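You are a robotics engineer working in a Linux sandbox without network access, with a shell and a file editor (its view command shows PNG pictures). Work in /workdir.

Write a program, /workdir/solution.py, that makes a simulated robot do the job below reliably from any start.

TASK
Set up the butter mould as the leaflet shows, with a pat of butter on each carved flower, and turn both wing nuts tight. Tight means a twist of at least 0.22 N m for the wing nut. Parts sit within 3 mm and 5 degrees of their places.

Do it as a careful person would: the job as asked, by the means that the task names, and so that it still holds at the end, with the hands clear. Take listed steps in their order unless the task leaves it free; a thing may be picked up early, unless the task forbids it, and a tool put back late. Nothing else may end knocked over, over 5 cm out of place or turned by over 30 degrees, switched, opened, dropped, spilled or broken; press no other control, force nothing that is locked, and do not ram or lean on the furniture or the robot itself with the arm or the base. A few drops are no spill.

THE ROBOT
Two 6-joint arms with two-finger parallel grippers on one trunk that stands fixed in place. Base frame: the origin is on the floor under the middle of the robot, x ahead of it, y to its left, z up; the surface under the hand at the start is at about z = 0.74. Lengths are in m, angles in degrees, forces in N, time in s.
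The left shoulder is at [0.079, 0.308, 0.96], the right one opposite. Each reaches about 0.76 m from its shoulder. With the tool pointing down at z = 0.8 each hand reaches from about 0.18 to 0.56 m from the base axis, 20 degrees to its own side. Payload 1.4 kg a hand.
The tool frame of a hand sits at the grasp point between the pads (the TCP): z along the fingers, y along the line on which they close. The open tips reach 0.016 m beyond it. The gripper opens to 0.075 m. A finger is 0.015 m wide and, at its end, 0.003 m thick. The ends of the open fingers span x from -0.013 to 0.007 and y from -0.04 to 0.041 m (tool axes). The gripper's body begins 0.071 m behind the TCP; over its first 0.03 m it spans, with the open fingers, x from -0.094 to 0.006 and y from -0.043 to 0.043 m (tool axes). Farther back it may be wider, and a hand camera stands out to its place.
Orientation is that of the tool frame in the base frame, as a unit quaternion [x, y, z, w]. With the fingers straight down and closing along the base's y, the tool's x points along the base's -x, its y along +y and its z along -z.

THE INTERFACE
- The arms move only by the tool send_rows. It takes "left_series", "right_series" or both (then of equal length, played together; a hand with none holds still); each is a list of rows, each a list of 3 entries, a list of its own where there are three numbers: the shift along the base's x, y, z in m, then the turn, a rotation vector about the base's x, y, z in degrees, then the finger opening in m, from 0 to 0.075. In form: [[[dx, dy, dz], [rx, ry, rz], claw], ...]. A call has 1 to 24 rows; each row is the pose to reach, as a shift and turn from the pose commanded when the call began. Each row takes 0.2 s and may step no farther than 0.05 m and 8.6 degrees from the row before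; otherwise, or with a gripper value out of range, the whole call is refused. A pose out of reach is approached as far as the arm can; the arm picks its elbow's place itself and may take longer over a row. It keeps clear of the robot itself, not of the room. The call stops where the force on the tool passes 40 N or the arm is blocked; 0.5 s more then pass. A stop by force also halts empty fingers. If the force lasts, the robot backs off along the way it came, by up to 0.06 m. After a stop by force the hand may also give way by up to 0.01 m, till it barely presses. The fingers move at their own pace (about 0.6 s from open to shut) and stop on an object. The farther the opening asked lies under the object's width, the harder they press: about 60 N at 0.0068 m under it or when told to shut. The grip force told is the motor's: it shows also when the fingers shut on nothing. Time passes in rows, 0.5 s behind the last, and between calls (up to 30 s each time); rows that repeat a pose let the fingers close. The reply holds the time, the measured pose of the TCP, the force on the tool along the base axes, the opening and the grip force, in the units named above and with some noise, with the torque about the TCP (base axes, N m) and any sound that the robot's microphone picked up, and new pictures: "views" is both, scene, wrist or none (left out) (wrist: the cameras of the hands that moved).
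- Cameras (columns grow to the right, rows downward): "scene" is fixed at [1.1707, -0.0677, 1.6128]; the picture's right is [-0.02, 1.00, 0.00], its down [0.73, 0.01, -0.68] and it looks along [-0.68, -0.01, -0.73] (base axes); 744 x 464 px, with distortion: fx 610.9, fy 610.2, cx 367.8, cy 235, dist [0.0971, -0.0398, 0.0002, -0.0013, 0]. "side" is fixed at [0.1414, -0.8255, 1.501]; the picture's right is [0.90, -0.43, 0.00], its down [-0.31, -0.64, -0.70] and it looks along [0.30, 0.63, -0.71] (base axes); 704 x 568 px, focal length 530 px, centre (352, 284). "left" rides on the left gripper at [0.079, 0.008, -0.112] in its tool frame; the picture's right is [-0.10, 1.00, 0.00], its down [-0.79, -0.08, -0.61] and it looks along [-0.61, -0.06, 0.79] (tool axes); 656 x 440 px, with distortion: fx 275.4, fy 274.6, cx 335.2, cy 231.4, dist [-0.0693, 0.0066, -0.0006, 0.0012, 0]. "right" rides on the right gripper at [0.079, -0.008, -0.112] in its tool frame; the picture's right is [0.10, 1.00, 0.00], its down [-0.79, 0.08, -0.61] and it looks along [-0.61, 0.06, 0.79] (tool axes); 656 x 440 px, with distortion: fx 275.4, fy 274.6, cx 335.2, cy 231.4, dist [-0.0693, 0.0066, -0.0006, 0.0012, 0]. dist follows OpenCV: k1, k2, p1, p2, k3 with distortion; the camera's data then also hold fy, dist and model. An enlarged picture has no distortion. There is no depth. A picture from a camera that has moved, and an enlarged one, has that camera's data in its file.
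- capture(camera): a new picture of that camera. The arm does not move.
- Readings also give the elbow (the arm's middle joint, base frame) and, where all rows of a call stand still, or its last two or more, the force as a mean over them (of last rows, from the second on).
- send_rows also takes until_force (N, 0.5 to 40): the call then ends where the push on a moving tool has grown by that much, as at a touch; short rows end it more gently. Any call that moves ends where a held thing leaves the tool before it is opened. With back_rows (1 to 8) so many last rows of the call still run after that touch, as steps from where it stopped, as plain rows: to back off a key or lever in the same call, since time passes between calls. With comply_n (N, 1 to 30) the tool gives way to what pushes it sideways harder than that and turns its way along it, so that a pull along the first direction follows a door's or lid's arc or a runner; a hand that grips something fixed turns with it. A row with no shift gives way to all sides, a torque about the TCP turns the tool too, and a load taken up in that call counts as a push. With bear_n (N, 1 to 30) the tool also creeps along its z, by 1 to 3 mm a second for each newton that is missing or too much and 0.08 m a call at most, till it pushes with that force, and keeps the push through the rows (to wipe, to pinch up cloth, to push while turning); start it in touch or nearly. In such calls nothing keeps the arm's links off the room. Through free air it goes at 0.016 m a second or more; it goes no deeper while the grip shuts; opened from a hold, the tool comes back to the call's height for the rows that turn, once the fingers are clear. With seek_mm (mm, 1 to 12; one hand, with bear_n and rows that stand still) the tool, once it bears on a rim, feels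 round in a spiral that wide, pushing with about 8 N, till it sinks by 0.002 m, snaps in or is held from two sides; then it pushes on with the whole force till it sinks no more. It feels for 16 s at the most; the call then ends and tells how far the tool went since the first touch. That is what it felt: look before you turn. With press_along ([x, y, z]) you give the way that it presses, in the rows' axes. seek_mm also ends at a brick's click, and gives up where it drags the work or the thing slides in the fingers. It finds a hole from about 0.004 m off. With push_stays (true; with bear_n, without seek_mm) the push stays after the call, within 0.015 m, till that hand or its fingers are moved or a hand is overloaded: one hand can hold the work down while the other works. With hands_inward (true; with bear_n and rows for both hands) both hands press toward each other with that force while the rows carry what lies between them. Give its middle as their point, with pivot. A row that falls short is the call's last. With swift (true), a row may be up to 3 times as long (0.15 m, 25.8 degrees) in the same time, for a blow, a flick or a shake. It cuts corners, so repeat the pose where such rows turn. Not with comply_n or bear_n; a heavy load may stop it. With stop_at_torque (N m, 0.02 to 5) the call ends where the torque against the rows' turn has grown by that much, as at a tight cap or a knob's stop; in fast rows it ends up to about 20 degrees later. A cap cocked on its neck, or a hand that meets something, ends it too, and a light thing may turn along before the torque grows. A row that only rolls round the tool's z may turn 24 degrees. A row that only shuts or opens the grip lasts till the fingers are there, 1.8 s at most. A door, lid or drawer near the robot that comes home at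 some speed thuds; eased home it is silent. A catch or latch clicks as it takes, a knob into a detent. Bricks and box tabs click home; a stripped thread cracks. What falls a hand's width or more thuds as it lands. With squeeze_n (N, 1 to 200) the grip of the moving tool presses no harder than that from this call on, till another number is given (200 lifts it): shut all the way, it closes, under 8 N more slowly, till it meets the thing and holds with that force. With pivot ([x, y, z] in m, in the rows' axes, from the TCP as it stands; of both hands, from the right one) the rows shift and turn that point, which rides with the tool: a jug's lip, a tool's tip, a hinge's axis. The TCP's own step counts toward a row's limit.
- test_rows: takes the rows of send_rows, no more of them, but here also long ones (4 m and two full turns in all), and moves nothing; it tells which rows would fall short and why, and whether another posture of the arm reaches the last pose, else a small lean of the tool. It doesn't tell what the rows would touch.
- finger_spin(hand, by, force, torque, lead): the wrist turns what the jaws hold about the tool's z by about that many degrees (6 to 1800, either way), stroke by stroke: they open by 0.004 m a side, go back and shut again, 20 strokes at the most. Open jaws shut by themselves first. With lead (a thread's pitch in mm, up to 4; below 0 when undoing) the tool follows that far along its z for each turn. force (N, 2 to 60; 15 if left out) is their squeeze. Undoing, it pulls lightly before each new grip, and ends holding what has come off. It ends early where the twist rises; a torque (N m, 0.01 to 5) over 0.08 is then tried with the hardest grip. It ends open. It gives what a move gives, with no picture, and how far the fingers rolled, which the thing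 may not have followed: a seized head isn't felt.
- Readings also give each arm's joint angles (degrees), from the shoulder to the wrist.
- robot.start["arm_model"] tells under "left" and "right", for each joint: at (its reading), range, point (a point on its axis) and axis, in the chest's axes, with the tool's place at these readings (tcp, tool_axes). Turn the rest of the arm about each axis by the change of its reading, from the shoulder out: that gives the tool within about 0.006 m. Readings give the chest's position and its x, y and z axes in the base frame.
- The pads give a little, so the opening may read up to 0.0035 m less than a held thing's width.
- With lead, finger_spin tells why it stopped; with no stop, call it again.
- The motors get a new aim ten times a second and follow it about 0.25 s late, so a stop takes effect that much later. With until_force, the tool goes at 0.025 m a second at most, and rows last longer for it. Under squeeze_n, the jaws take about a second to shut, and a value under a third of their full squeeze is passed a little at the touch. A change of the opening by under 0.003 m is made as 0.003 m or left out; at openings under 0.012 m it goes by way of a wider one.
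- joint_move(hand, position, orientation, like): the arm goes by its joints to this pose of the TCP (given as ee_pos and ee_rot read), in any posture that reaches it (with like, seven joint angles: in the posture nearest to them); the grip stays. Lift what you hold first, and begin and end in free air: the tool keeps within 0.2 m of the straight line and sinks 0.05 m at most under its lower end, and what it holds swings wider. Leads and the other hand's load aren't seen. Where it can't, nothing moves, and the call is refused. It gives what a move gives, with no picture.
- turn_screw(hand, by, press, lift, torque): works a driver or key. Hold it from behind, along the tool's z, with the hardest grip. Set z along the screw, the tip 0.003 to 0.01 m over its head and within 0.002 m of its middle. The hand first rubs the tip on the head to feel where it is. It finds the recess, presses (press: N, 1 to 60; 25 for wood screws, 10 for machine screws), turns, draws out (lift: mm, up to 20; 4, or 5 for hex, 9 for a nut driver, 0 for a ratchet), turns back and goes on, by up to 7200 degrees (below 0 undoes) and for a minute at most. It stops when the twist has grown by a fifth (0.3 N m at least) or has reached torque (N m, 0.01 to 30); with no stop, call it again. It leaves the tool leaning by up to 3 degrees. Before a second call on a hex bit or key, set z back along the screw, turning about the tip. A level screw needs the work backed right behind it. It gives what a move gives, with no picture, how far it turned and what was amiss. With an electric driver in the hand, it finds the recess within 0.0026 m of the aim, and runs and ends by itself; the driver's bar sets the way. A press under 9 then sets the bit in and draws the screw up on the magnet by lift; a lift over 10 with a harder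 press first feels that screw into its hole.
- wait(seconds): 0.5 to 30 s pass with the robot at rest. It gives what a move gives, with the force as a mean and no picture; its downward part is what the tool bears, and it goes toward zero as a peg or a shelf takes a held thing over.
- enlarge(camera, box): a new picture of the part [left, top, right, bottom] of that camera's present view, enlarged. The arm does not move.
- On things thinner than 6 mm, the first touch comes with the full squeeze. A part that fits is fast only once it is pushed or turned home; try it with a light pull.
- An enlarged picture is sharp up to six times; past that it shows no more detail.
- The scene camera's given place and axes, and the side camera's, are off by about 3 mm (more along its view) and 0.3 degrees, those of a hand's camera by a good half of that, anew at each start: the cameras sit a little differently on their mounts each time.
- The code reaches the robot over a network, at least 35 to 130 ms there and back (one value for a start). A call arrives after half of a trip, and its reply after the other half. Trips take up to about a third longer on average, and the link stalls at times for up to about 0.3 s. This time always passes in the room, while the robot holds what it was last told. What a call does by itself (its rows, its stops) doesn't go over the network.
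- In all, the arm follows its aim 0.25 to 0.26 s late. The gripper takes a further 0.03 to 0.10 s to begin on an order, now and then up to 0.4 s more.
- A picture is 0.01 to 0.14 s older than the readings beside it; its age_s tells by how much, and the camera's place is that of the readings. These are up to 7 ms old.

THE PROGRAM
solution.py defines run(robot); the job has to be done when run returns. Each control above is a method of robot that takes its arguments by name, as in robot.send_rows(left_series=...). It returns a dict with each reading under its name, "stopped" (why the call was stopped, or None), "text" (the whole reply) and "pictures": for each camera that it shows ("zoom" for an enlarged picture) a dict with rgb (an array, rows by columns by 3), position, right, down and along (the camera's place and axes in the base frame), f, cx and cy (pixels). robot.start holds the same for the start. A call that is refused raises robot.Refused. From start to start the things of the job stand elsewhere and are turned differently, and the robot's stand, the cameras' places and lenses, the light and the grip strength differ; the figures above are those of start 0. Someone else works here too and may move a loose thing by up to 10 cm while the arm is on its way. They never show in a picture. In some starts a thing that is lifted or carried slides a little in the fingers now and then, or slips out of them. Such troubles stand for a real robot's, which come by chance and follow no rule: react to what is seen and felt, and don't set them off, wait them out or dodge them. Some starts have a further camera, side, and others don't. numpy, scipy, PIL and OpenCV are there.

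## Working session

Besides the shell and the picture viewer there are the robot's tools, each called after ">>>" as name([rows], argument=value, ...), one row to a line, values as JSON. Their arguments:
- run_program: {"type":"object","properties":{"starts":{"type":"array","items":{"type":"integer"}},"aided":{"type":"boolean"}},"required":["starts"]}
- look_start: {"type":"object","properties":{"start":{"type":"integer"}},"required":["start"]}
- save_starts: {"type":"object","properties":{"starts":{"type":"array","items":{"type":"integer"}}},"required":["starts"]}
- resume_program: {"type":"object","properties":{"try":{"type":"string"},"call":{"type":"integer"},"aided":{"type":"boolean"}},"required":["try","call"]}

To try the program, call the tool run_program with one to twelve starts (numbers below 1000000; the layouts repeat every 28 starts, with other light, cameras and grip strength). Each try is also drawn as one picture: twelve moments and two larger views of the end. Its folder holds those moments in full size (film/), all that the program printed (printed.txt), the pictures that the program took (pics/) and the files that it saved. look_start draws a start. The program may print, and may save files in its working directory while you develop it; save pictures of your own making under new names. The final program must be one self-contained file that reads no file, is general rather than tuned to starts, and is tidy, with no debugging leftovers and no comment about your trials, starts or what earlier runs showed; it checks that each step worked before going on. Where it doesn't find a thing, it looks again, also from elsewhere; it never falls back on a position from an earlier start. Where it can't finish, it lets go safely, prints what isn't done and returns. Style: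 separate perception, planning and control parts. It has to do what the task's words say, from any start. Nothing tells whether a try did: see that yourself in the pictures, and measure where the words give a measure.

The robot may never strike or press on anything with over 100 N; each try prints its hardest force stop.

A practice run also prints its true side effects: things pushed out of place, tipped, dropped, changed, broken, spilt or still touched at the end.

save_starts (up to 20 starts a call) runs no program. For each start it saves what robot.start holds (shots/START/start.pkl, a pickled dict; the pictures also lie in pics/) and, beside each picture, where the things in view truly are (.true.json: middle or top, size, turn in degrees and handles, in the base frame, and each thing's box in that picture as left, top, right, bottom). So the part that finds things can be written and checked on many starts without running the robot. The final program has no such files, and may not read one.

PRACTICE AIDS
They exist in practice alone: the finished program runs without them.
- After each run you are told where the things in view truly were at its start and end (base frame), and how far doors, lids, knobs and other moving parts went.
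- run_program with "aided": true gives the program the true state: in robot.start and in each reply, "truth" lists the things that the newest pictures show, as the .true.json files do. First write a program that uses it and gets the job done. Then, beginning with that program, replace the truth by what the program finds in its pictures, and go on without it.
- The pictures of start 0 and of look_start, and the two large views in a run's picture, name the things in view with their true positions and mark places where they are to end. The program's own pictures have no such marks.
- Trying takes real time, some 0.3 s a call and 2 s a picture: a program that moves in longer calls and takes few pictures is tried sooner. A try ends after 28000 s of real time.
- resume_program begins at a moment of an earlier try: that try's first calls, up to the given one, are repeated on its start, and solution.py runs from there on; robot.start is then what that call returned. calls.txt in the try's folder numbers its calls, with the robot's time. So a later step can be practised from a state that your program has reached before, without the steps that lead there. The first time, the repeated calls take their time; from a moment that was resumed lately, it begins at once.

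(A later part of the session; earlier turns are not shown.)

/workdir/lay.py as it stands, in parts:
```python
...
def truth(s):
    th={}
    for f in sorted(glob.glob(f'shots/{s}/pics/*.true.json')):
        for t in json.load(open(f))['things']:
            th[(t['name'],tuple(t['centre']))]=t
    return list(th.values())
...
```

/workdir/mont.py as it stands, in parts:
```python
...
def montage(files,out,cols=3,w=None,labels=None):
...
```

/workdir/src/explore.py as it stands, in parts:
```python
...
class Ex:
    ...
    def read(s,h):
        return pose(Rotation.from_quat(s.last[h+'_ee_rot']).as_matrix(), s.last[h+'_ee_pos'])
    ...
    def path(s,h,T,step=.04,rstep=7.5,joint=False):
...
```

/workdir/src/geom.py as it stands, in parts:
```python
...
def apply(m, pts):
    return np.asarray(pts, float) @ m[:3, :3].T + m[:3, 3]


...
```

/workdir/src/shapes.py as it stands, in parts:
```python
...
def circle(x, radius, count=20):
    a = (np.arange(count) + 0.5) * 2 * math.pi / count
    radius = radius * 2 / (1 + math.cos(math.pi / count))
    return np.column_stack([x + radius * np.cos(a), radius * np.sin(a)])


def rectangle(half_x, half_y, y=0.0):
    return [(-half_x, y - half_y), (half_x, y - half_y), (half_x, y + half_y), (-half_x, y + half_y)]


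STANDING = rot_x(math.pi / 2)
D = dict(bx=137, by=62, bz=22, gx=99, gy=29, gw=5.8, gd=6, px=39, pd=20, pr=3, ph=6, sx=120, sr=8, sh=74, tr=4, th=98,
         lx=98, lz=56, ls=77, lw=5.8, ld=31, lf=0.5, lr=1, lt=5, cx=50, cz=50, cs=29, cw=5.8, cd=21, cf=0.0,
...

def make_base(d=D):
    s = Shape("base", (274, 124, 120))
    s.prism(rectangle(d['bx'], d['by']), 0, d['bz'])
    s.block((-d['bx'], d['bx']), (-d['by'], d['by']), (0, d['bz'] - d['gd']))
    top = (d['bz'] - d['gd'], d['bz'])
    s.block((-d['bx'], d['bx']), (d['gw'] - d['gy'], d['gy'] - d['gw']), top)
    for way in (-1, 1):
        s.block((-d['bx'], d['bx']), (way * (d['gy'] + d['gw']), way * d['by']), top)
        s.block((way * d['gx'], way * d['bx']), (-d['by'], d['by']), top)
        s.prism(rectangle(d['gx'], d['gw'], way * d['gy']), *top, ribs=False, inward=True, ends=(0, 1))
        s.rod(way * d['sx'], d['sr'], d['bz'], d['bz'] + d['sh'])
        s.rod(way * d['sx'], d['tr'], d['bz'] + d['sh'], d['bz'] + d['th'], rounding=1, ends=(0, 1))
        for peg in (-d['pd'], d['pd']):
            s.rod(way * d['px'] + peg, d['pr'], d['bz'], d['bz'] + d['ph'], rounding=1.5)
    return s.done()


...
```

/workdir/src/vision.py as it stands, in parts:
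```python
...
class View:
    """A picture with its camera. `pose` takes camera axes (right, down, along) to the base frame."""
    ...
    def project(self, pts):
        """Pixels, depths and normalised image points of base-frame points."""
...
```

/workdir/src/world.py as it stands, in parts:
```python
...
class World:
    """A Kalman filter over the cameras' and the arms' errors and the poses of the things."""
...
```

```bash
cd /workdir; cat src/world.py src/control.py src/harness.py; cat solution.py
```

```text
from scipy.linalg import block_diag
from vision import *
from kin import *

TABLE = 0.74


def nudged(m, twist):
    """The pose m shifted and turned in its own axes."""
    return m @ pose(exp_rot(twist[3:]), twist[:3])


def carried(rot, lever):
    """Takes a shift and turn given in the axes rot to base axes, about a point that lies `lever` further on."""
    return np.block([[rot, np.cross(rot.T, lever).T], [np.zeros((3, 3)), rot]])


class FixedCamera:
    """The scene or side camera, with the correction to its given pose."""

    def __init__(self, name, picture):
        self.name, self.pose = name, View(picture).pose
        self.prior = spread((3, 3, 6), 0.35)

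    def correct(self, step):
        self.pose = nudged(self.pose, step)


class Hand:
    """Where a hand truly is: its readings, and what the pictures have shown to be wrong with them."""

    OFFSET, SAG, TOOL, SLACK, MOUNT = slice(0, 6), slice(6, 10), slice(10, 16), slice(16, 22), slice(22, 28)
    PLAY = np.array([0.2, 0.12, 0.15, 0.25, 0.35, 0.35]) * DEG

    def __init__(self, name, start):
        self.name = name
        model = start["arm_model"][name]
        self.kin = Kinematics(model, np.array(start["chest position"]))
        self.error = np.zeros(28)
        self.load = None
        self.take_reading(start)
        self.given_mount = inv(self.kin.frames(self.kin.from_reading(model["at"]))[2]) @ View(start["pictures"][name]).pose
        self.prior = block_diag(np.diag((np.array([1, 2.5, 2.5, 3, 3, 3, 0.1, 0.15, 0.5, 1]) * DEG) ** 2),
                                spread(1.5, 0.3), self.slack_cov(), spread((1.7, 1.7, 3), 0.2))

    def take_reading(self, reply):
        self.reading = pose(Rotation.from_quat(reply[self.name + "_ee_rot"]).as_matrix(), reply[self.name + "_ee_pos"])
        self.joints = self.kin.from_reading(reply[self.name + "_joint angles"])
        self.width = reply[self.name + "_width"]
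        self.force = np.array(reply[self.name + "_force"])
        self.torque = np.array(reply[self.name + "_ft_torque"])

    def weight_torques(self, q):
        points, axes, tool = self.kin.frames(q)
        masses = [(1.3, (points[1] + points[2]) / 2), (1.0, (points[2] + points[3]) / 2), (0.85, points[4]),
                  (0.65, apply(tool, [-0.04, 0, -0.1]))]
        moments = [sum(m * (c - points[j]) for m, c in masses[j - 1:]) for j in range(1, 5)]
        return (np.cross(moments, -9.81 * UP) * axes[1:5]).sum(1)

    def joint_error(self, q):
        return self.error[self.OFFSET] + np.pad(self.error[self.SAG] * self.weight_torques(q), 1)

    def true_tool(self, q):
        return nudged(self.kin.frames(q + self.joint_error(q))[2], self.error[self.TOOL] + self.error[self.SLACK])

    def joints_for(self, tool):
        """The joint readings at which the tool truly has this pose."""
        true = self.kin.solve(tool @ inv(nudged(np.eye(4), self.error[self.TOOL] + self.error[self.SLACK])))[0]
        return true - self.joint_error(true - self.joint_error(true - self.error[self.OFFSET]))

    @property
    def tool(self):
        return self.true_tool(self.joints) @ inv(self.kin.frames(self.joints)[2]) @ self.reading

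    @property
    def mount(self):
        return nudged(self.given_mount, self.error[self.MOUNT])

    @property
    def pose(self):
        """The pose of the hand's camera."""
        return self.tool @ self.mount

    def slack_cov(self):
        rows = np.kron(np.eye(2), self.reading[:3, :3].T) @ self.kin.jacobian(self.joints) * self.PLAY
        return rows @ rows.T + spread(0.6, 0.1)

    def tool_rows(self, point):
        """How the tool shifts at this point and turns, for each term of the error."""
        tool, rows = self.tool, np.zeros((6, 28))
        lever = point - tool[:3, 3]
        jacobian = carried(np.eye(3), lever) @ self.kin.jacobian(self.joints + self.joint_error(self.joints))
        rows[:, self.OFFSET] = jacobian
        rows[:, self.SAG] = jacobian[:, 1:5] * self.weight_torques(self.joints)
        rows[:, self.TOOL] = rows[:, self.SLACK] = carried(tool[:3, :3], lever)
        return rows

    def correct(self, step):
        self.error = self.error + step

    def bodies(self):
        return hand_bodies(self.tool, self.width)


class Thing(Body):
    """A part on the table, in the mould (`base` is set) or in a hand (`holder` is set, `grip` is its pose there)."""

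    def __init__(self, shape, where):
        super().__init__(shape, where)
        self.kind = shape.name
        self.holder = self.grip = self.base = None
        self.seen = (0.0, 0.0)

    @property
    def centre(self):
        return apply(self.pose, UP * self.shape.size[2] / 2)

    def correct(self, step):
        if self.holder:
            self.grip = moved(self.grip, step[:3], step[3:])
        else:
            self.pose = moved(self.pose, step[:3], step[3:])


class World:
    """A Kalman filter over the cameras' and the arms' errors and the poses of the things."""

    def __init__(self, start):
        self.hands = {name: Hand(name, start) for name in ("left", "right")}
        self.cameras = {name: FixedCamera(name, p) for name, p in start["pictures"].items() if name not in self.hands}
        self.things, self.slots, self.cov = [], {}, np.zeros((0, 0))
        for item in (*self.hands.values(), *self.cameras.values()):
            self.reset(item, item.prior)

    def reset(self, item, cov):
        """Forgets what the filter knew of the item and gives it this covariance."""
        if item not in self.slots:
            self.slots[item] = np.arange(len(self.cov), len(self.cov) + len(cov))
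            self.cov = block_diag(self.cov, cov)
        at = self.slots[item]
        self.cov[at], self.cov[:, at] = 0, 0
        self.cov[np.ix_(at, at)] = cov

    def add(self, thing, cov):
        self.things.append(thing)
        self.reset(thing, cov)
        return thing

    def of_kind(self, kind):
        return [t for t in self.things if t.kind == kind]

    def loosen(self, thing, cov):
        """The thing may have been pushed, and with it all that is built on it."""
        rows = np.zeros((len(self.cov), 6))
        for t in self.things:
            if t is thing or t.base is thing:
                rows[self.slots[t]] = carried(np.eye(3), t.pose[:3, 3] - thing.pose[:3, 3])
        self.cov += rows @ cov @ rows.T

    def take_reading(self, reply):
        for hand in self.hands.values():
            before = hand.joints
            hand.take_reading(reply)
            travel = np.abs(hand.joints - before).max() / DEG
            keep, at = math.exp(-travel / 25), self.slots[hand][Hand.SLACK]
            hand.error[Hand.SLACK] *= keep
            self.cov[at] *= keep
            self.cov[:, at] *= keep
            self.cov[np.ix_(at, at)] += hand.slack_cov() * (1 - keep ** 2 + min(travel, 1) * 0.4 + 0.01)
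        self.follow_hands()

    def follow_hands(self):
        for t in self.things:
            if t.holder:
                t.pose = t.holder.tool @ t.grip

    def rows(self, item, pivot):
        """How the item (for a hand: its camera) shifts and turns about the pivot, for each term of the state."""
        rows = np.zeros((6, len(self.cov)))
        at, lever = self.slots[item], pivot - item.pose[:3, 3]
        if isinstance(item, Hand):
            rows[:, at] = item.tool_rows(pivot)
            rows[:, at[Hand.MOUNT]] = carried(item.pose[:3, :3], lever)
        elif isinstance(item, FixedCamera):
            rows[:, at] = carried(item.pose[:3, :3], lever)
        elif item.holder:
            rows[:, self.slots[item.holder]] = item.holder.tool_rows(pivot)
            rows[:, at] = carried(item.holder.tool[:3, :3], lever)
        else:
            rows[:, at] = carried(np.eye(3), lever)
        return rows

    def doubt(self, item, other):
        """Covariance of the item's pose relative to the other's, about the item's origin."""
        rows = self.rows(item, item.pose[:3, 3]) - self.rows(other, item.pose[:3, 3])
        return rows @ self.cov @ rows.T

    def observe(self, view, camera, things=None):
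        """Fits the things to a picture of this camera and updates the filter. Each thing's `seen` tells how it fits."""
        view.pose = camera.pose
        scene = self.things
        hands = [b for hand in self.hands.values() for b in hand.bodies()]
        shown = []
        for t in scene:
            t.seen = (0.0, 0.0)
            if (things is None or t in things) and len(visible_edges(view, t, scene, hands)["pixel"]) >= 10:
                shown.append(t)
        if not shown:
            return
        pivot = camera.tool[:3, 3] if isinstance(camera, Hand) else view.pose[:3, 3]
        movers = [Mover(view, pivot)] + [Mover(t, t.pose[:3, 3]) for t in shown]
        rows = np.vstack([self.rows(item, m.pivot) for item, m in zip([camera] + shown, movers)])
        prior = rows @ self.cov @ rows.T + np.kron(np.eye(len(movers)), spread(0.03, 0.01))
        riders = [Mover(b, pivot) for b in hands[:3] * (camera.name == "left") + hands[3:] * (camera.name == "right")]
        self.find_roughly(view, camera, movers, prior, riders, hands)
        left = fit([view], shown, movers, prior, scene, hands)
        for t in shown:
            t.seen = support(view, t, scene, hands)
        good = [t for t in shown if t.seen[0] > 0.5]
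        if len(good) < len(shown):
            for m in movers if not good else []:
                m.set(np.zeros(6))
            left = fit([view], good, movers, prior, scene, hands, blurs=(1.3, 1.0))
        found = np.concatenate([m.state for m in movers])
        fitted = [m.thing.pose for m in movers]
        for m in movers[1:]:
            m.set(np.zeros(6))
        gain = np.linalg.solve(prior, rows @ self.cov).T
        step = gain @ found
        self.cov = self.cov - gain @ (prior - left) @ gain.T
        self.cov = (self.cov + self.cov.T) / 2
        for item, at in self.slots.items():
            item.correct(step[at])
        if isinstance(camera, Hand):
            rest = inv(camera.tool) @ fitted[0] @ inv(camera.mount)
            camera.error[Hand.SLACK] += np.concatenate([rest[:3, 3], log_rot(rest[:3, :3])])
        self.follow_hands()

    def find_roughly(self, view, camera, movers, prior, riders, hands):
        """Brings the camera, then each thing, within the fit's reach, where the filter is less sure than that."""
        def blurred(mover, cov):
            pts = apply(mover.thing.pose, mover.thing.shape.corners[::3])
            rows = np.vstack([pull_rows(view, pts, np.tile(a, (len(pts), 1)), mover.pivot) for a in np.eye(2)])
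            return math.sqrt(np.median(((rows @ cov) * rows).sum(1)))

        still = [m for m in movers[1:] if m.thing.holder is not camera]
        if still:
            main = max(still, key=lambda m: norm(m.thing.shape.size) / norm(m.thing.centre - view.pose[:3, 3]))
            cov = self.doubt(main.thing, camera)
            if blurred(main, cov) > 2.0:
                about = carried(np.eye(3), movers[0].pivot - main.pivot)
                search([view], [m.thing for m in still], movers[0], 1.5 * about @ cov @ about.T, self.things, hands)
                follow = prior[:, :6] @ np.linalg.solve(prior[:6, :6], movers[0].state)
                for i, m in enumerate(movers[1:], 1):
                    if m not in still:
                        m.set(follow[6 * i:6 * i + 6])
                for m in riders:
                    m.set(movers[0].state)
        for i, m in enumerate(movers[1:], 1):
            at = np.arange(6 * i, 6 * i + 6)
            cov = prior[np.ix_(at, at)] - prior[at, :6] @ np.linalg.solve(prior[:6, :6], prior[:6, at])
            if blurred(m, cov) > 2.5:
                search([view], [m.thing], m, cov, self.things, hands, tries=800)
from world import *

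ROW_SHIFT, ROW_TURN, MAX_ROWS, OPEN = 0.045, 8.0 * DEG, 24, 0.075


class Arm:
    """Moves one hand, by true poses, and looks through its camera."""

    LAG = np.array([0.13, 0.33, 0.25, 0.1, 0.25, 0.15]) * DEG

    def __init__(self, link, world, name):
        self.link, self.world, self.name = link, world, name
        self.hand = world.hands[name]
        self.kin = self.hand.kin
        self.aim = self.hand.reading.copy()
        self.opening = min(self.hand.width, OPEN)
        self.reply = None

    def send(self, aims, opening=None, look=False, **options):
        """Plays these commanded poses. Returns why it stopped, or None."""
        self.opening = self.opening if opening is None else float(np.clip(opening, 0, OPEN))
        for first in range(0, len(aims), MAX_ROWS):
            part = aims[first:first + MAX_ROWS]
            rows = [[d.tolist(), (a / DEG).tolist(), self.opening] for d, a in (pose_gap(self.aim, p) for p in part)]
            if look and first + MAX_ROWS >= len(aims):
                options["views"] = "wrist"
            self.reply = self.link.send_rows(**{self.name + "_series": rows}, **options)
            self.world.take_reading(self.reply)
            self.aim = self.hand.reading.copy() if self.reply["stopped"] else part[-1]
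            if self.reply["stopped"]:
                return self.reply["stopped"]
        return None

    def rows_through(self, joints, pace=1.0):
        """Commanded poses along straight lines in joint space, from the present aim through these postures."""
        aims, q = [self.aim], self.kin.solve(self.aim)[0]
        for goal in joints:
            count = 1
            while True:
                leg = [aims[-1]] + [self.kin.frames(q + (goal - q) * i / count)[2] for i in range(1, count + 1)]
                gaps = [pose_gap(a, b) for a, b in zip(leg, leg[1:])]
                over = max(max(norm(d) / ROW_SHIFT, norm(a) / ROW_TURN) for d, a in gaps) / pace
                if over <= 1:
                    break
                count = max(count + 1, int(count * over))
            aims, q = aims + leg[1:], goal
        return aims[1:]

    def go(self, tools, opening=None, pace=1.0, hold=0, **options):
        """Moves through these true poses."""
        joints = [self.hand.joints_for(t) for t in tools]
        aims = self.rows_through(joints, pace)
        return self.send(aims + aims[-1:] * hold, opening, **options)

    def line(self, tool, step=0.02):
        """True poses on the straight way from where the tool is to this one."""
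        start = self.hand.tool
        d, a = pose_gap(start, tool)
        count = max(1, math.ceil(max(norm(d) / step, norm(a) / (ROW_TURN * 0.9))))
        return [moved(start, d * i / count, a * i / count) for i in range(1, count + 1)]

    def trim(self, tool, gain=0.85, **options):
        """A small move that makes up what is missing to this true pose."""
        missing = self.hand.joints_for(tool) - self.hand.joints_for(self.hand.tool)
        return self.send(self.rows_through([self.kin.solve(self.aim)[0] + missing * gain], 0.3), **options)

    def grip(self, opening, rows=1, **options):
        return self.send([self.aim] * rows, opening, **options)

    def look(self, things=None, fresh=False):
        picture = None if fresh or not self.reply else self.reply["pictures"].pop(self.name, None)
        view = View(picture or self.link.capture(camera=self.name)["pictures"][self.name])
        self.world.observe(view, self.hand, things)
        return view
import pickle, time, os, json, sys
from control import *
import world as W
np.set_printoptions(precision=1,suppress=True,linewidth=170)
SH={k:f() for k,f in MAKE.items()}
def truth_pose(t):
    n=t['name']; c=np.array(t['centre'],float); R=rot_z(t['yaw']*DEG)
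    if n=='wing nut' and t['tilt']>45:
        R=R@rot_x(math.pi/2); return pose(R,c-R[:,2]*.0115)
    c[2]=t['foot_top_z'][0]; return pose(R,c)
class Link:
    def __init__(s,robot,n=0): s.robot=robot; s.n=n; s.start=robot.start; s.clock=0; s.Refused=robot.Refused; s.truth={}
    def __getattr__(s,k):
        if k.startswith('__') or k=='robot': raise AttributeError(k)
        f=getattr(s.robot,k)
        def call(**kw):
            s.n+=1; r=f(**kw); s.clock=r.get('clock') or s.clock
            if r.get('truth'): s.truth=r['truth']
            if r['stopped']: print('  [%d] STOP'%s.n,r['stopped'])
            for line in r['text'].split('\n'):
                if not line.startswith(('clock','left_','right_','chest','taken','left joints','right joints','truth')) and k!='enlarge': print('  [%d] >'%s.n,line[:300])
            return r
        return call
    def __getstate__(s): return {k:v for k,v in s.__dict__.items() if k not in('robot','Refused','start')}
def draw(view,bodies,hands=(),scale=2,crop=None,scene=None,spacing=3):
    im=cv2.resize(view.rgb,None,fx=scale,fy=scale,interpolation=cv2.INTER_CUBIC)
    for b in bodies:
        e=visible_edges(view,b,scene or bodies,hands,spacing)
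        for p,r in zip(e['pixel'],e['rim']):
            cv2.circle(im,tuple(np.round(((p+.5)*scale-.5)*16).astype(int).tolist()),9,(255,0,255) if r else (0,255,0),-1,cv2.LINE_AA,4)
    if crop: im=im[int(crop[1]*scale):int(crop[3]*scale),int(crop[0]*scale):int(crop[2]*scale)]
    return im
def zoom_box(view,pts,pad=8):
    px=view.project(pts)[0]; lo=np.maximum(px.min(0)-pad,0); hi=np.minimum(px.max(0)+pad,[view.width,view.height])
    return [int(lo[0]),int(lo[1]),int(hi[0]),int(hi[1])] if (hi-lo).min()>8 else None
import sys; sys.path.insert(0,'/workdir/src')
from harness import *
def run(robot):
    link=Link(robot); w=World(robot.start); arms={h:Arm(link,w,h) for h in w.hands}
    for t in robot.start['truth']:
        if t['name'] in SH: w.add(Thing(SH[t['name']],truth_pose(t)),spread((1,1,.2),(.2,.2,1)))
    if not w.of_kind('board stand'):
        c=sorted(w.of_kind('cross board'),key=lambda t:t.pose[1,3])[-1]
        w.add(Thing(SH['board stand'],c.pose@pose(rot_z(-math.pi/2),[0,0,-.008])),spread((1,1,.2),(.2,.2,1)))
    data=[]
    for h,a in arms.items():
        v=View(robot.start['pictures'][h]); w.observe(v,a.hand); print(h,a.hand.error[:6]/DEG,[(t.kind[:5],round(t.seen[0],2)) for t in w.things if t.seen[1]])
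    park={'left':pose(tool_rot(0.9,0),[.2,.5,1.0]),'right':pose(tool_rot(-0.9,0),[.2,-.5,1.0])}
    for h in park: arms[h].go([park[h]])
    rng=np.random.default_rng(1)
    todo=[('left',w.of_kind('base')[0],5),('left',w.of_kind('long side')[0],4),('left',w.of_kind('cross board')[2],4),('left',w.of_kind('carved plate')[0],3),('left',w.of_kind('pressing block')[0],3),
      ('right',w.of_kind('wing nut')[0],4),('right',w.of_kind('butter pat')[0],3),('right',w.of_kind('press bar')[0],4)]
    last=None
    for h,t,n in todo:
        a=arms[h]; k=a.kin
        if last and last is not a: last.go([moved(last.hand.tool,[-.03,0,.04]),park[last.name]])
        last=a
        while n:
            R=tool_rot(rng.uniform(-2.2,2.2),rng.uniform(-15,35)*DEG)
            look=t.centre+(t.pose[:3,0]*rng.choice([-1,1])*.08 if t.shape.size[0]>.15 else 0)
            cam=look-R@unit([-0.3,0,0.94])*rng.uniform(.19,.28)
            T=pose(R,cam-R@[.079,0,-.112]); q,m=k.solve(T)
            zmin=.89 if (t.kind=='base' or t.kind=='wing nut') else .84
            if m<.01 or (q<k.low+.15).any() or (q>k.high-.15).any() or T[2,3]<zmin or cam[2]<zmin+.04 or T[0,3]>.56: continue
            n-=1
            mid=(k.solve(a.aim)[0]+q)/2; M=k.frames(mid)[2]; 
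            a.go([T],look=True,hold=1)
            p0=a.hand.tool; v=a.look(); print(h,t.kind,'%.2f %d'%t.seen,pose_gap(p0,a.hand.tool)[0]/MM,pose_gap(p0,a.hand.tool)[1]/DEG,a.hand.error[:6]/DEG)
            pts=apply(t.pose,t.shape.corners); pts=pts[np.linalg.norm(pts-look,axis=1)<.13]
            box=zoom_box(v,pts)
            z=View(link.enlarge(camera=h,box=box)['pictures']['zoom']); z.pose=v.pose
            data.append(dict(kind=t.kind,i=w.things.index(t),view=v,zoom=z,things=[(x.kind,x.pose.copy()) for x in w.things],tool=a.hand.tool,hand=h))
            v.__dict__.pop('maps',None); v.smooth=None; z.smooth=None
    last.go([moved(last.hand.tool,[-.03,0,.04]),park[last.name]])
    pickle.dump(data,open('data.pkl','wb'))
    base=w.of_kind('base')[0]
    for h in ('left','right'):
        a=arms[h]; studs=sorted([apply(base.pose,[x,0,.06]) for x in(-.12,.12)],key=lambda p:p[1]); p=studs[h=='left']
        d=p-a.kin.foot; R=tool_rot(math.atan2(d[1],d[0]),35*DEG); T=pose(R,p)
        a.go([moved(T,[0,0,.13]),moved(T,[0,0,.09])],look=True); a.look()
        a.go(a.line(T)); a.grip(0,squeeze_n=30); print('w',a.hand.width)
        for i in range(4):
            a.go(a.line(moved(T,[-.02*(i+1),0,0]),.005)); print(a.hand.force,pose_gap(a.aim,a.hand.reading)[0]/MM)
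        a.grip(.075); a.go(a.line(moved(a.hand.tool,[0,0,.12])),look=True); w.loosen(base,spread((30,10,0),(0,0,15))); a.look(); print(base.pose[:3,3]/MM,base.seen)
        a.go([park[h]])
```

View /workdir/start0/pics/000_scene.png

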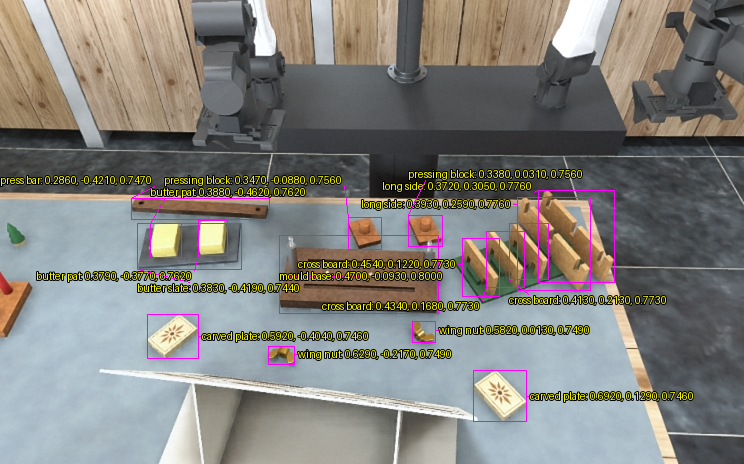

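```bash
cd /workdir; cat lay.py; cat mont.py; ls shots/3 shots/3/pics; python -c "
from lay import *
import json
for t in truth(3): print(t)
"; ls runs; ls runs/007_start5
```

```text
import json,glob,pickle,numpy as np,sys
def truth(s):
    th={}
    for f in sorted(glob.glob(f'shots/{s}/pics/*.true.json')):
        for t in json.load(open(f))['things']:
            th[(t['name'],tuple(t['centre']))]=t
    return list(th.values())
if __name__=='__main__':
  for s in range(20):
    d=pickle.load(open(f'shots/{s}/start.pkl','rb'))
    print('==',s,'cams',list(d['pictures']), 'scene',d['pictures']['scene']['position'], d['pictures']['scene']['f'], d['pictures']['scene']['rgb'].shape,'hand f',d['pictures']['left']['f'],d['pictures']['left']['rgb'].shape,'chest',d['chest position'], d['left_ee_pos'], d['right_ee_pos'])
    th=sorted(truth(s),key=lambda t:t['name'])
    print('; '.join(f"{t['name']} {t['centre'][0]:.2f},{t['centre'][1]:.2f},{t['centre'][2]:.3f} y{t['yaw']:.0f}"+(f" t{t['tilt']}" if t['tilt'] else '') for t in th if t['name'] not in('cross board','long side')))
import sys
from PIL import Image, ImageDraw
def montage(files,out,cols=3,w=None,labels=None):
    ims=[Image.open(f).convert('RGB') if isinstance(f,str) else Image.fromarray(f) for f in files]
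    if w: ims=[i.resize((w,int(i.height*w/i.width)),Image.LANCZOS) for i in ims]
    W=max(i.width for i in ims);H=max(i.height for i in ims)
    rows=(len(ims)+cols-1)//cols
    M=Image.new('RGB',(W*cols,H*rows))
    for k,i in enumerate(ims):
        M.paste(i,((k%cols)*W,(k//cols)*H))
        lab=labels[k] if labels else (files[k][-40:] if isinstance(files[k],str) else str(k))
        d=ImageDraw.Draw(M); d.rectangle([(k%cols)*W,(k//cols)*H,(k%cols)*W+6*len(lab)+4,(k//cols)*H+12],fill=(0,0,0)); d.text(((k%cols)*W+2,(k//cols)*H),lab,fill=(255,255,0))
    M.save(out)
if __name__=='__main__':
    montage(sys.argv[4:],sys.argv[1],int(sys.argv[2]),int(sys.argv[3]) or None)
shots/3:
pics
start.pkl

shots/3/pics:
000_left.json
000_left.png
000_left.true.json
000_right.json
000_right.png
000_right.true.json
000_scene.json
000_scene.png
000_scene.true.json
000_side.json
000_side.png
000_side.true.json
{'name': 'mould base', 'centre': [0.481, -0.015, 0.8], 'size': [0.274, 0.124, 0.12], 'yaw': -87.0, 'tilt': 0, 'foot_top_z': [0.74, 0.86], 'box': [260, 208, 387, 327]}
{'name': 'long side', 'centre': [0.375, 0.405, 0.776], 'size': [0.196, 0.01, 0.056], 'yaw': -9.0, 'tilt': 0, 'foot_top_z': [0.748, 0.804], 'box': [180, 170, 226, 194]}
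{'name': 'long side', 'centre': [0.367, 0.355, 0.776], 'size': [0.196, 0.01, 0.056], 'yaw': -9.0, 'tilt': 0, 'foot_top_z': [0.748, 0.804], 'box': [175, 180, 234, 213]}
{'name': 'cross board', 'centre': [0.36, 0.306, 0.773], 'size': [0.1, 0.01, 0.05], 'yaw': -9.0, 'tilt': 0, 'foot_top_z': [0.748, 0.798], 'box': [178, 194, 226, 224]}
{'name': 'cross board', 'centre': [0.352, 0.256, 0.773], 'size': [0.1, 0.01, 0.05], 'yaw': -9.0, 'tilt': 0, 'foot_top_z': [0.748, 0.798], 'box': [182, 205, 231, 235]}
{'name': 'cross board', 'centre': [0.345, 0.207, 0.773], 'size': [0.1, 0.01, 0.05], 'yaw': -9.0, 'tilt': 0, 'foot_top_z': [0.748, 0.798], 'box': [187, 216, 238, 247]}
{'name': 'carved plate', 'centre': [0.542, 0.42, 0.746], 'size': [0.066, 0.046, 0.012], 'yaw': -51.0, 'tilt': 0, 'foot_top_z': [0.74, 0.752]}
{'name': 'butter pat', 'centre': [0.366, -0.286, 0.762], 'size': [0.064, 0.044, 0.028], 'yaw': -1.0, 'tilt': 0, 'foot_top_z': [0.748, 0.776], 'box': [310, 354, 356, 393]}
{'name': 'pressing block', 'centre': [0.528, 0.28, 0.756], 'size': [0.066, 0.046, 0.032], 'yaw': -10.0, 'tilt': 0, 'foot_top_z': [0.74, 0.772]}
{'name': 'carved plate', 'centre': [0.518, -0.24, 0.746], 'size': [0.066, 0.046, 0.012], 'yaw': 33.0, 'tilt': 0, 'foot_top_z': [0.74, 0.752], 'box': [377, 320, 417, 354]}
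{'name': 'butter pat', 'centre': [0.365, -0.372, 0.762], 'size': [0.064, 0.044, 0.028], 'yaw': -1.0, 'tilt': 0, 'foot_top_z': [0.748, 0.776], 'box': [333, 386, 382, 428]}
{'name': 'pressing block', 'centre': [0.595, -0.492, 0.756], 'size': [0.066, 0.046, 0.032], 'yaw': -109.0, 'tilt': 0, 'foot_top_z': [0.74, 0.772], 'box': [503, 393, 538, 430]}
{'name': 'press bar', 'centre': [0.259, -0.282, 0.747], 'size': [0.27, 0.028, 0.014], 'yaw': -98.0, 'tilt': 0, 'foot_top_z': [0.74, 0.754], 'box': [241, 345, 307, 466]}
{'name': 'wing nut', 'centre': [0.358, 0.015, 0.749], 'size': [0.046, 0.018, 0.023], 'yaw': 55.0, 'tilt': 90, 'foot_top_z': [0.74, 0.758], 'box': [249, 280, 264, 295]}
{'name': 'wing nut', 'centre': [0.284, 0.021, 0.749], 'size': [0.046, 0.018, 0.023], 'yaw': -166.0, 'tilt': 90, 'foot_top_z': [0.74, 0.758], 'box': [206, 289, 228, 303]}
{'name': 'board stand', 'centre': [0.36, 0.306, 0.75], 'size': [0.244, 0.11, 0.02], 'yaw': -99.0, 'tilt': 0, 'foot_top_z': [0.74, 0.76], 'box': [175, 194, 242, 255]}
002_start1
003_start1
004_start0
005_start3
005_start5
006_start3
007_start5
calls.txt
data.pkl
film
film.png
pics
printed.txt
solution.py
```

```bash
cd /workdir; cat > topdown.py <<'E'
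from lay import *
import cv2, math
from mont import montage
ims=[]
S=260
def px(p): return (int((0.75-p[1])*S*1.0),int((0.95-p[0])*S*1.0))
col={'mould base':(120,60,30),'long side':(200,150,60),'cross board':(200,150,60),'carved plate':(0,0,255),'butter pat':(220,200,0),'pressing block':(255,80,0),'press bar':(90,40,20),'wing nut':(255,0,255),'board stand':(0,140,0),'butter slate':(80,80,80)}
names=set()
for s in range(20):
    im=np.full((int(.8*S),int(1.5*S),3),235,np.uint8)
    for y in (.3,-.3):
        for r in (.49,.68): cv2.circle(im,px((.06,y)),int(r*S),(190,190,190),1)
    for t in truth(s):
        names.add((t['name'],tuple(t['size'])))
        a=math.radians(t['yaw']); R=np.array([[math.cos(a),-math.sin(a)],[math.sin(a),math.cos(a)]])
        c=np.array([[-1,-1],[1,-1],[1,1],[-1,1]])*np.array(t['size'][:2])/2@R.T+t['centre'][:2]
        cv2.polylines(im,[np.array([px(p) for p in c])],True,col.get(t['name'],(0,0,0)),1,cv2.LINE_AA)
    cv2.rectangle(im,(0,0),(im.shape[1]-1,im.shape[0]-1),(0,0,0))
    ims.append(im)
montage(ims,'v/top.png',4)
print(sorted(names))
E
python topdown.py
```

```text
[('board stand', (0.244, 0.11, 0.02)), ('butter pat', (0.064, 0.044, 0.028)), ('butter slate', (0.18, 0.1, 0.008)), ('carved plate', (0.066, 0.046, 0.012)), ('cross board', (0.1, 0.01, 0.05)), ('little fir', (0.024, 0.024, 0.054)), ('long side', (0.196, 0.01, 0.056)), ('mould base', (0.274, 0.124, 0.12)), ('press bar', (0.27, 0.028, 0.014)), ('pressing block', (0.066, 0.046, 0.032)), ('wing nut', (0.046, 0.018, 0.023))]
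```

View /workdir/v/top.png

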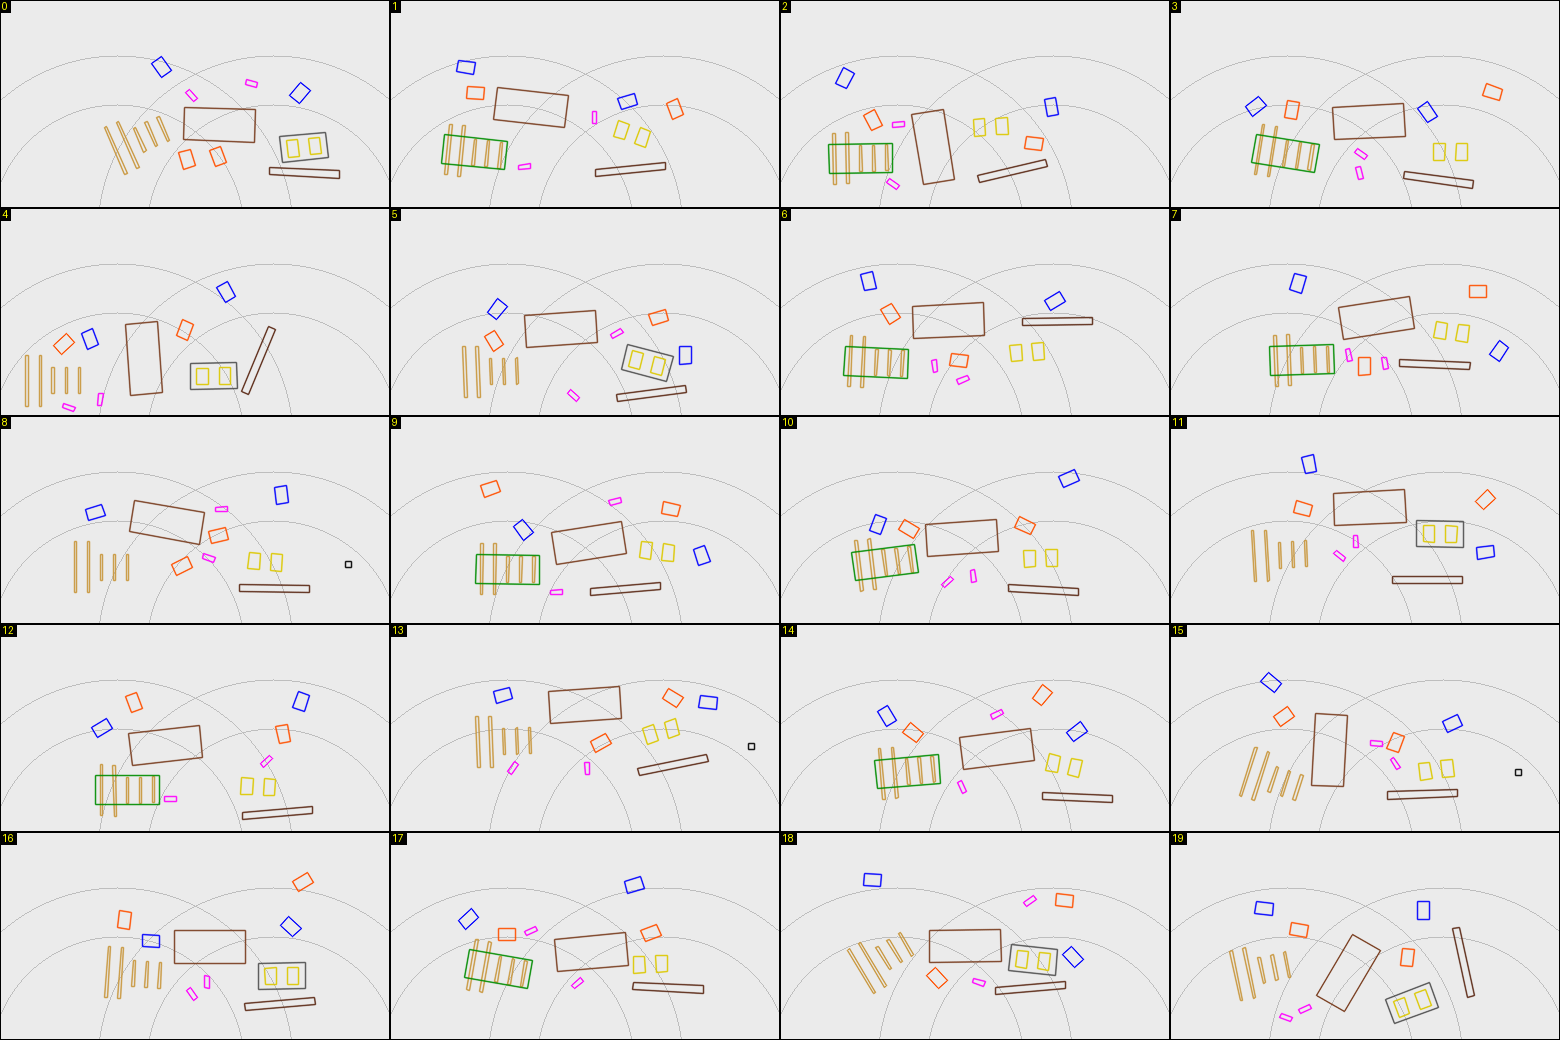

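```bash
cd /workdir; python - <<'E'
import re
s=open('src/shapes.py').read()
a=s.index('D = dict('); b=s.index('def make_base')
s=s[:a]+'''D = dict(bx=137, by=62, bz=22, gx=98.5, gy=29, gw=5.4, gd=6, px=39, pd=20, pr=3, ph=5, sx=118, sr=8, sh=73, tr=3.5, th=97,
         lx=98, lz=56, ls=78, lw=5.45, ld=28, lf=0.0, lr=1.15, lt=5, cx=50, cz=50, cs=29, cw=5.5, cd=23, cf=0.0,
         qx=33, qy=23, qz=12, qb=3.3, ux=32, uy=22, uz=28, ur=2, kx=33, ky=23, kz=10.5, kr=10.2, kh=32, kb=1.4,
         ax=135, ay=14, az=14, ah=5.5, ar=1.3, nr=9, nh=12, nt=1.8, nb=4,
         w0x=8, w0z=2.4, w1x=16.9, w1z=5.3, w2x=23, w2z=16.4, w3x=19.8, w3z=23, w4x=13.4, w4z=23, w5x=7.9, w5z=12.1,
         rx=122, ry=55, rz=8, rl=20, rh=20, ri=6, ro=12)


'''+s[b:]
open('src/shapes.py','w').write(s)
E
cat > /tmp/leaf.py <<'E'
import json,glob
for s in range(20):
    for f in sorted(glob.glob(f'/workdir/shots/{s}/pics/*.true.json')):
        d=json.load(open(f))
        if s==3: print(f[-20:],[k for k in d], {k:v for k,v in d.items() if k!='things'})
E
python /tmp/leaf.py | cut -c1-600; cat runs/007_start5/printed.txt | tail -5 | cut -c1-400; python mont.py v/m.png 2 700 shots/3/pics/000_scene.png shots/3/pics/000_side.png shots/18/pics/000_scene.png shots/18/pics/000_side.png
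```

```text
s/000_left.true.json ['time_s', 'things'] {'time_s': 0.0}
/000_right.true.json ['time_s', 'things'] {'time_s': 0.0}
/000_scene.true.json ['time_s', 'things'] {'time_s': 0.0}
s/000_side.true.json ['time_s', 'things'] {'time_s': 0.0}
[ 1.8  0.5 -0.8] [10.8 -1.3  0.7]
[ 3.4 -1.3 -0.1] [13.3 -6.   1. ]
[ 3.7 -1.  -0.3] [15.2 -8.6  1.1]
[ 5.4 -1.3 -0.1] [15.5 -8.9  1.4]
[378.6 104.8 740.9] (0.8132103250172631, 463.09999999999997)
```

View /workdir/v/m.png

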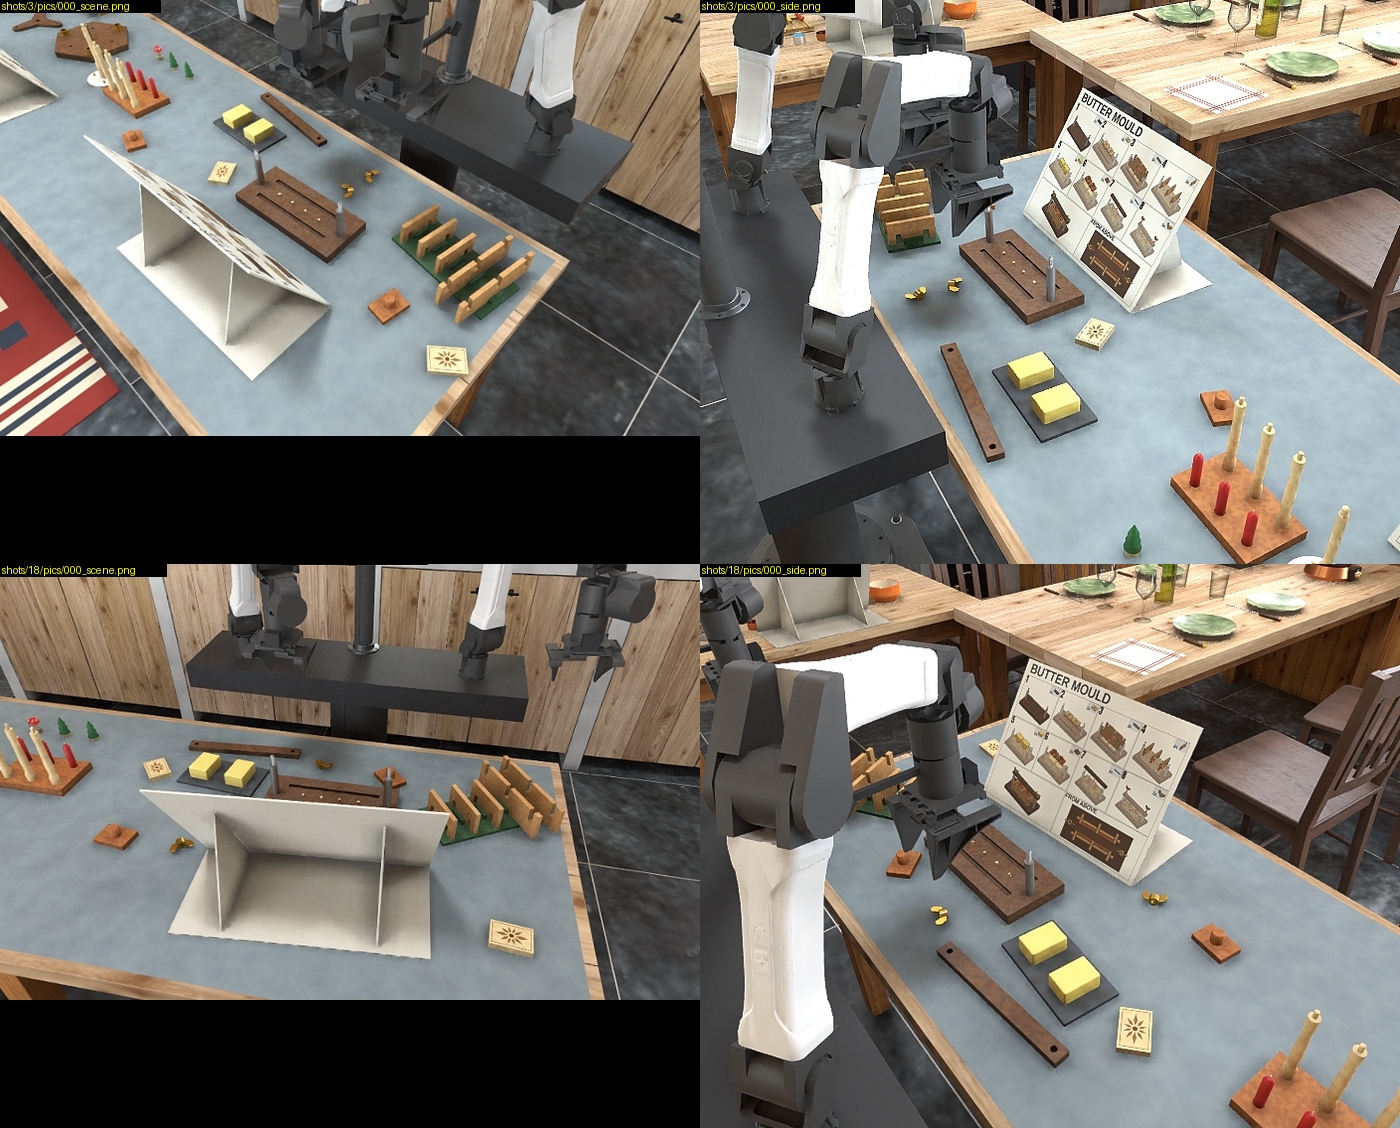

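```bash
cd /workdir; cat > t_fing.py <<'E'
import sys; sys.path.insert(0,'src')
from harness import *
from mont import montage
ims=[]
for s,h in ((3,'left'),(18,'right')):
    st=pickle.load(open(f'shots/{s}/start.pkl','rb')); w=World(st); H=w.hands[h]
    v=View(st['pictures'][h]); v.pose=H.pose
    print(st[h+'_width'],v.focal,v.centre)
    S=3
    im=cv2.resize(v.rgb,None,fx=S,fy=S,interpolation=cv2.INTER_CUBIC)
    im=(255*(im/255.)**.6).astype(np.uint8)
    for way in(-1,1):
        for x,y,z in ((7,0,16),(-8,0,16),(7,3,16),(7,0,0),(7,0,-20),(7,0,-40),(7,10,-40),(-20,0,0),(-35,0,-18),(-55,0,-35)):
            p=v.project(apply(H.tool,np.array([x,way*(37.5+y),z])*MM))[0]
            cv2.circle(im,tuple(((p+.5)*S).astype(int).tolist()),3,(255,0,255),-1)
    ims.append(im[210*S:,130*S:540*S])
montage(ims,'v/m.png',1)
E
python t_fing.py
```

```text
0.0749 [275.4 274.6] [334.7 230.9]
0.0751 [275.4 274.6] [334.7 230.9]
```

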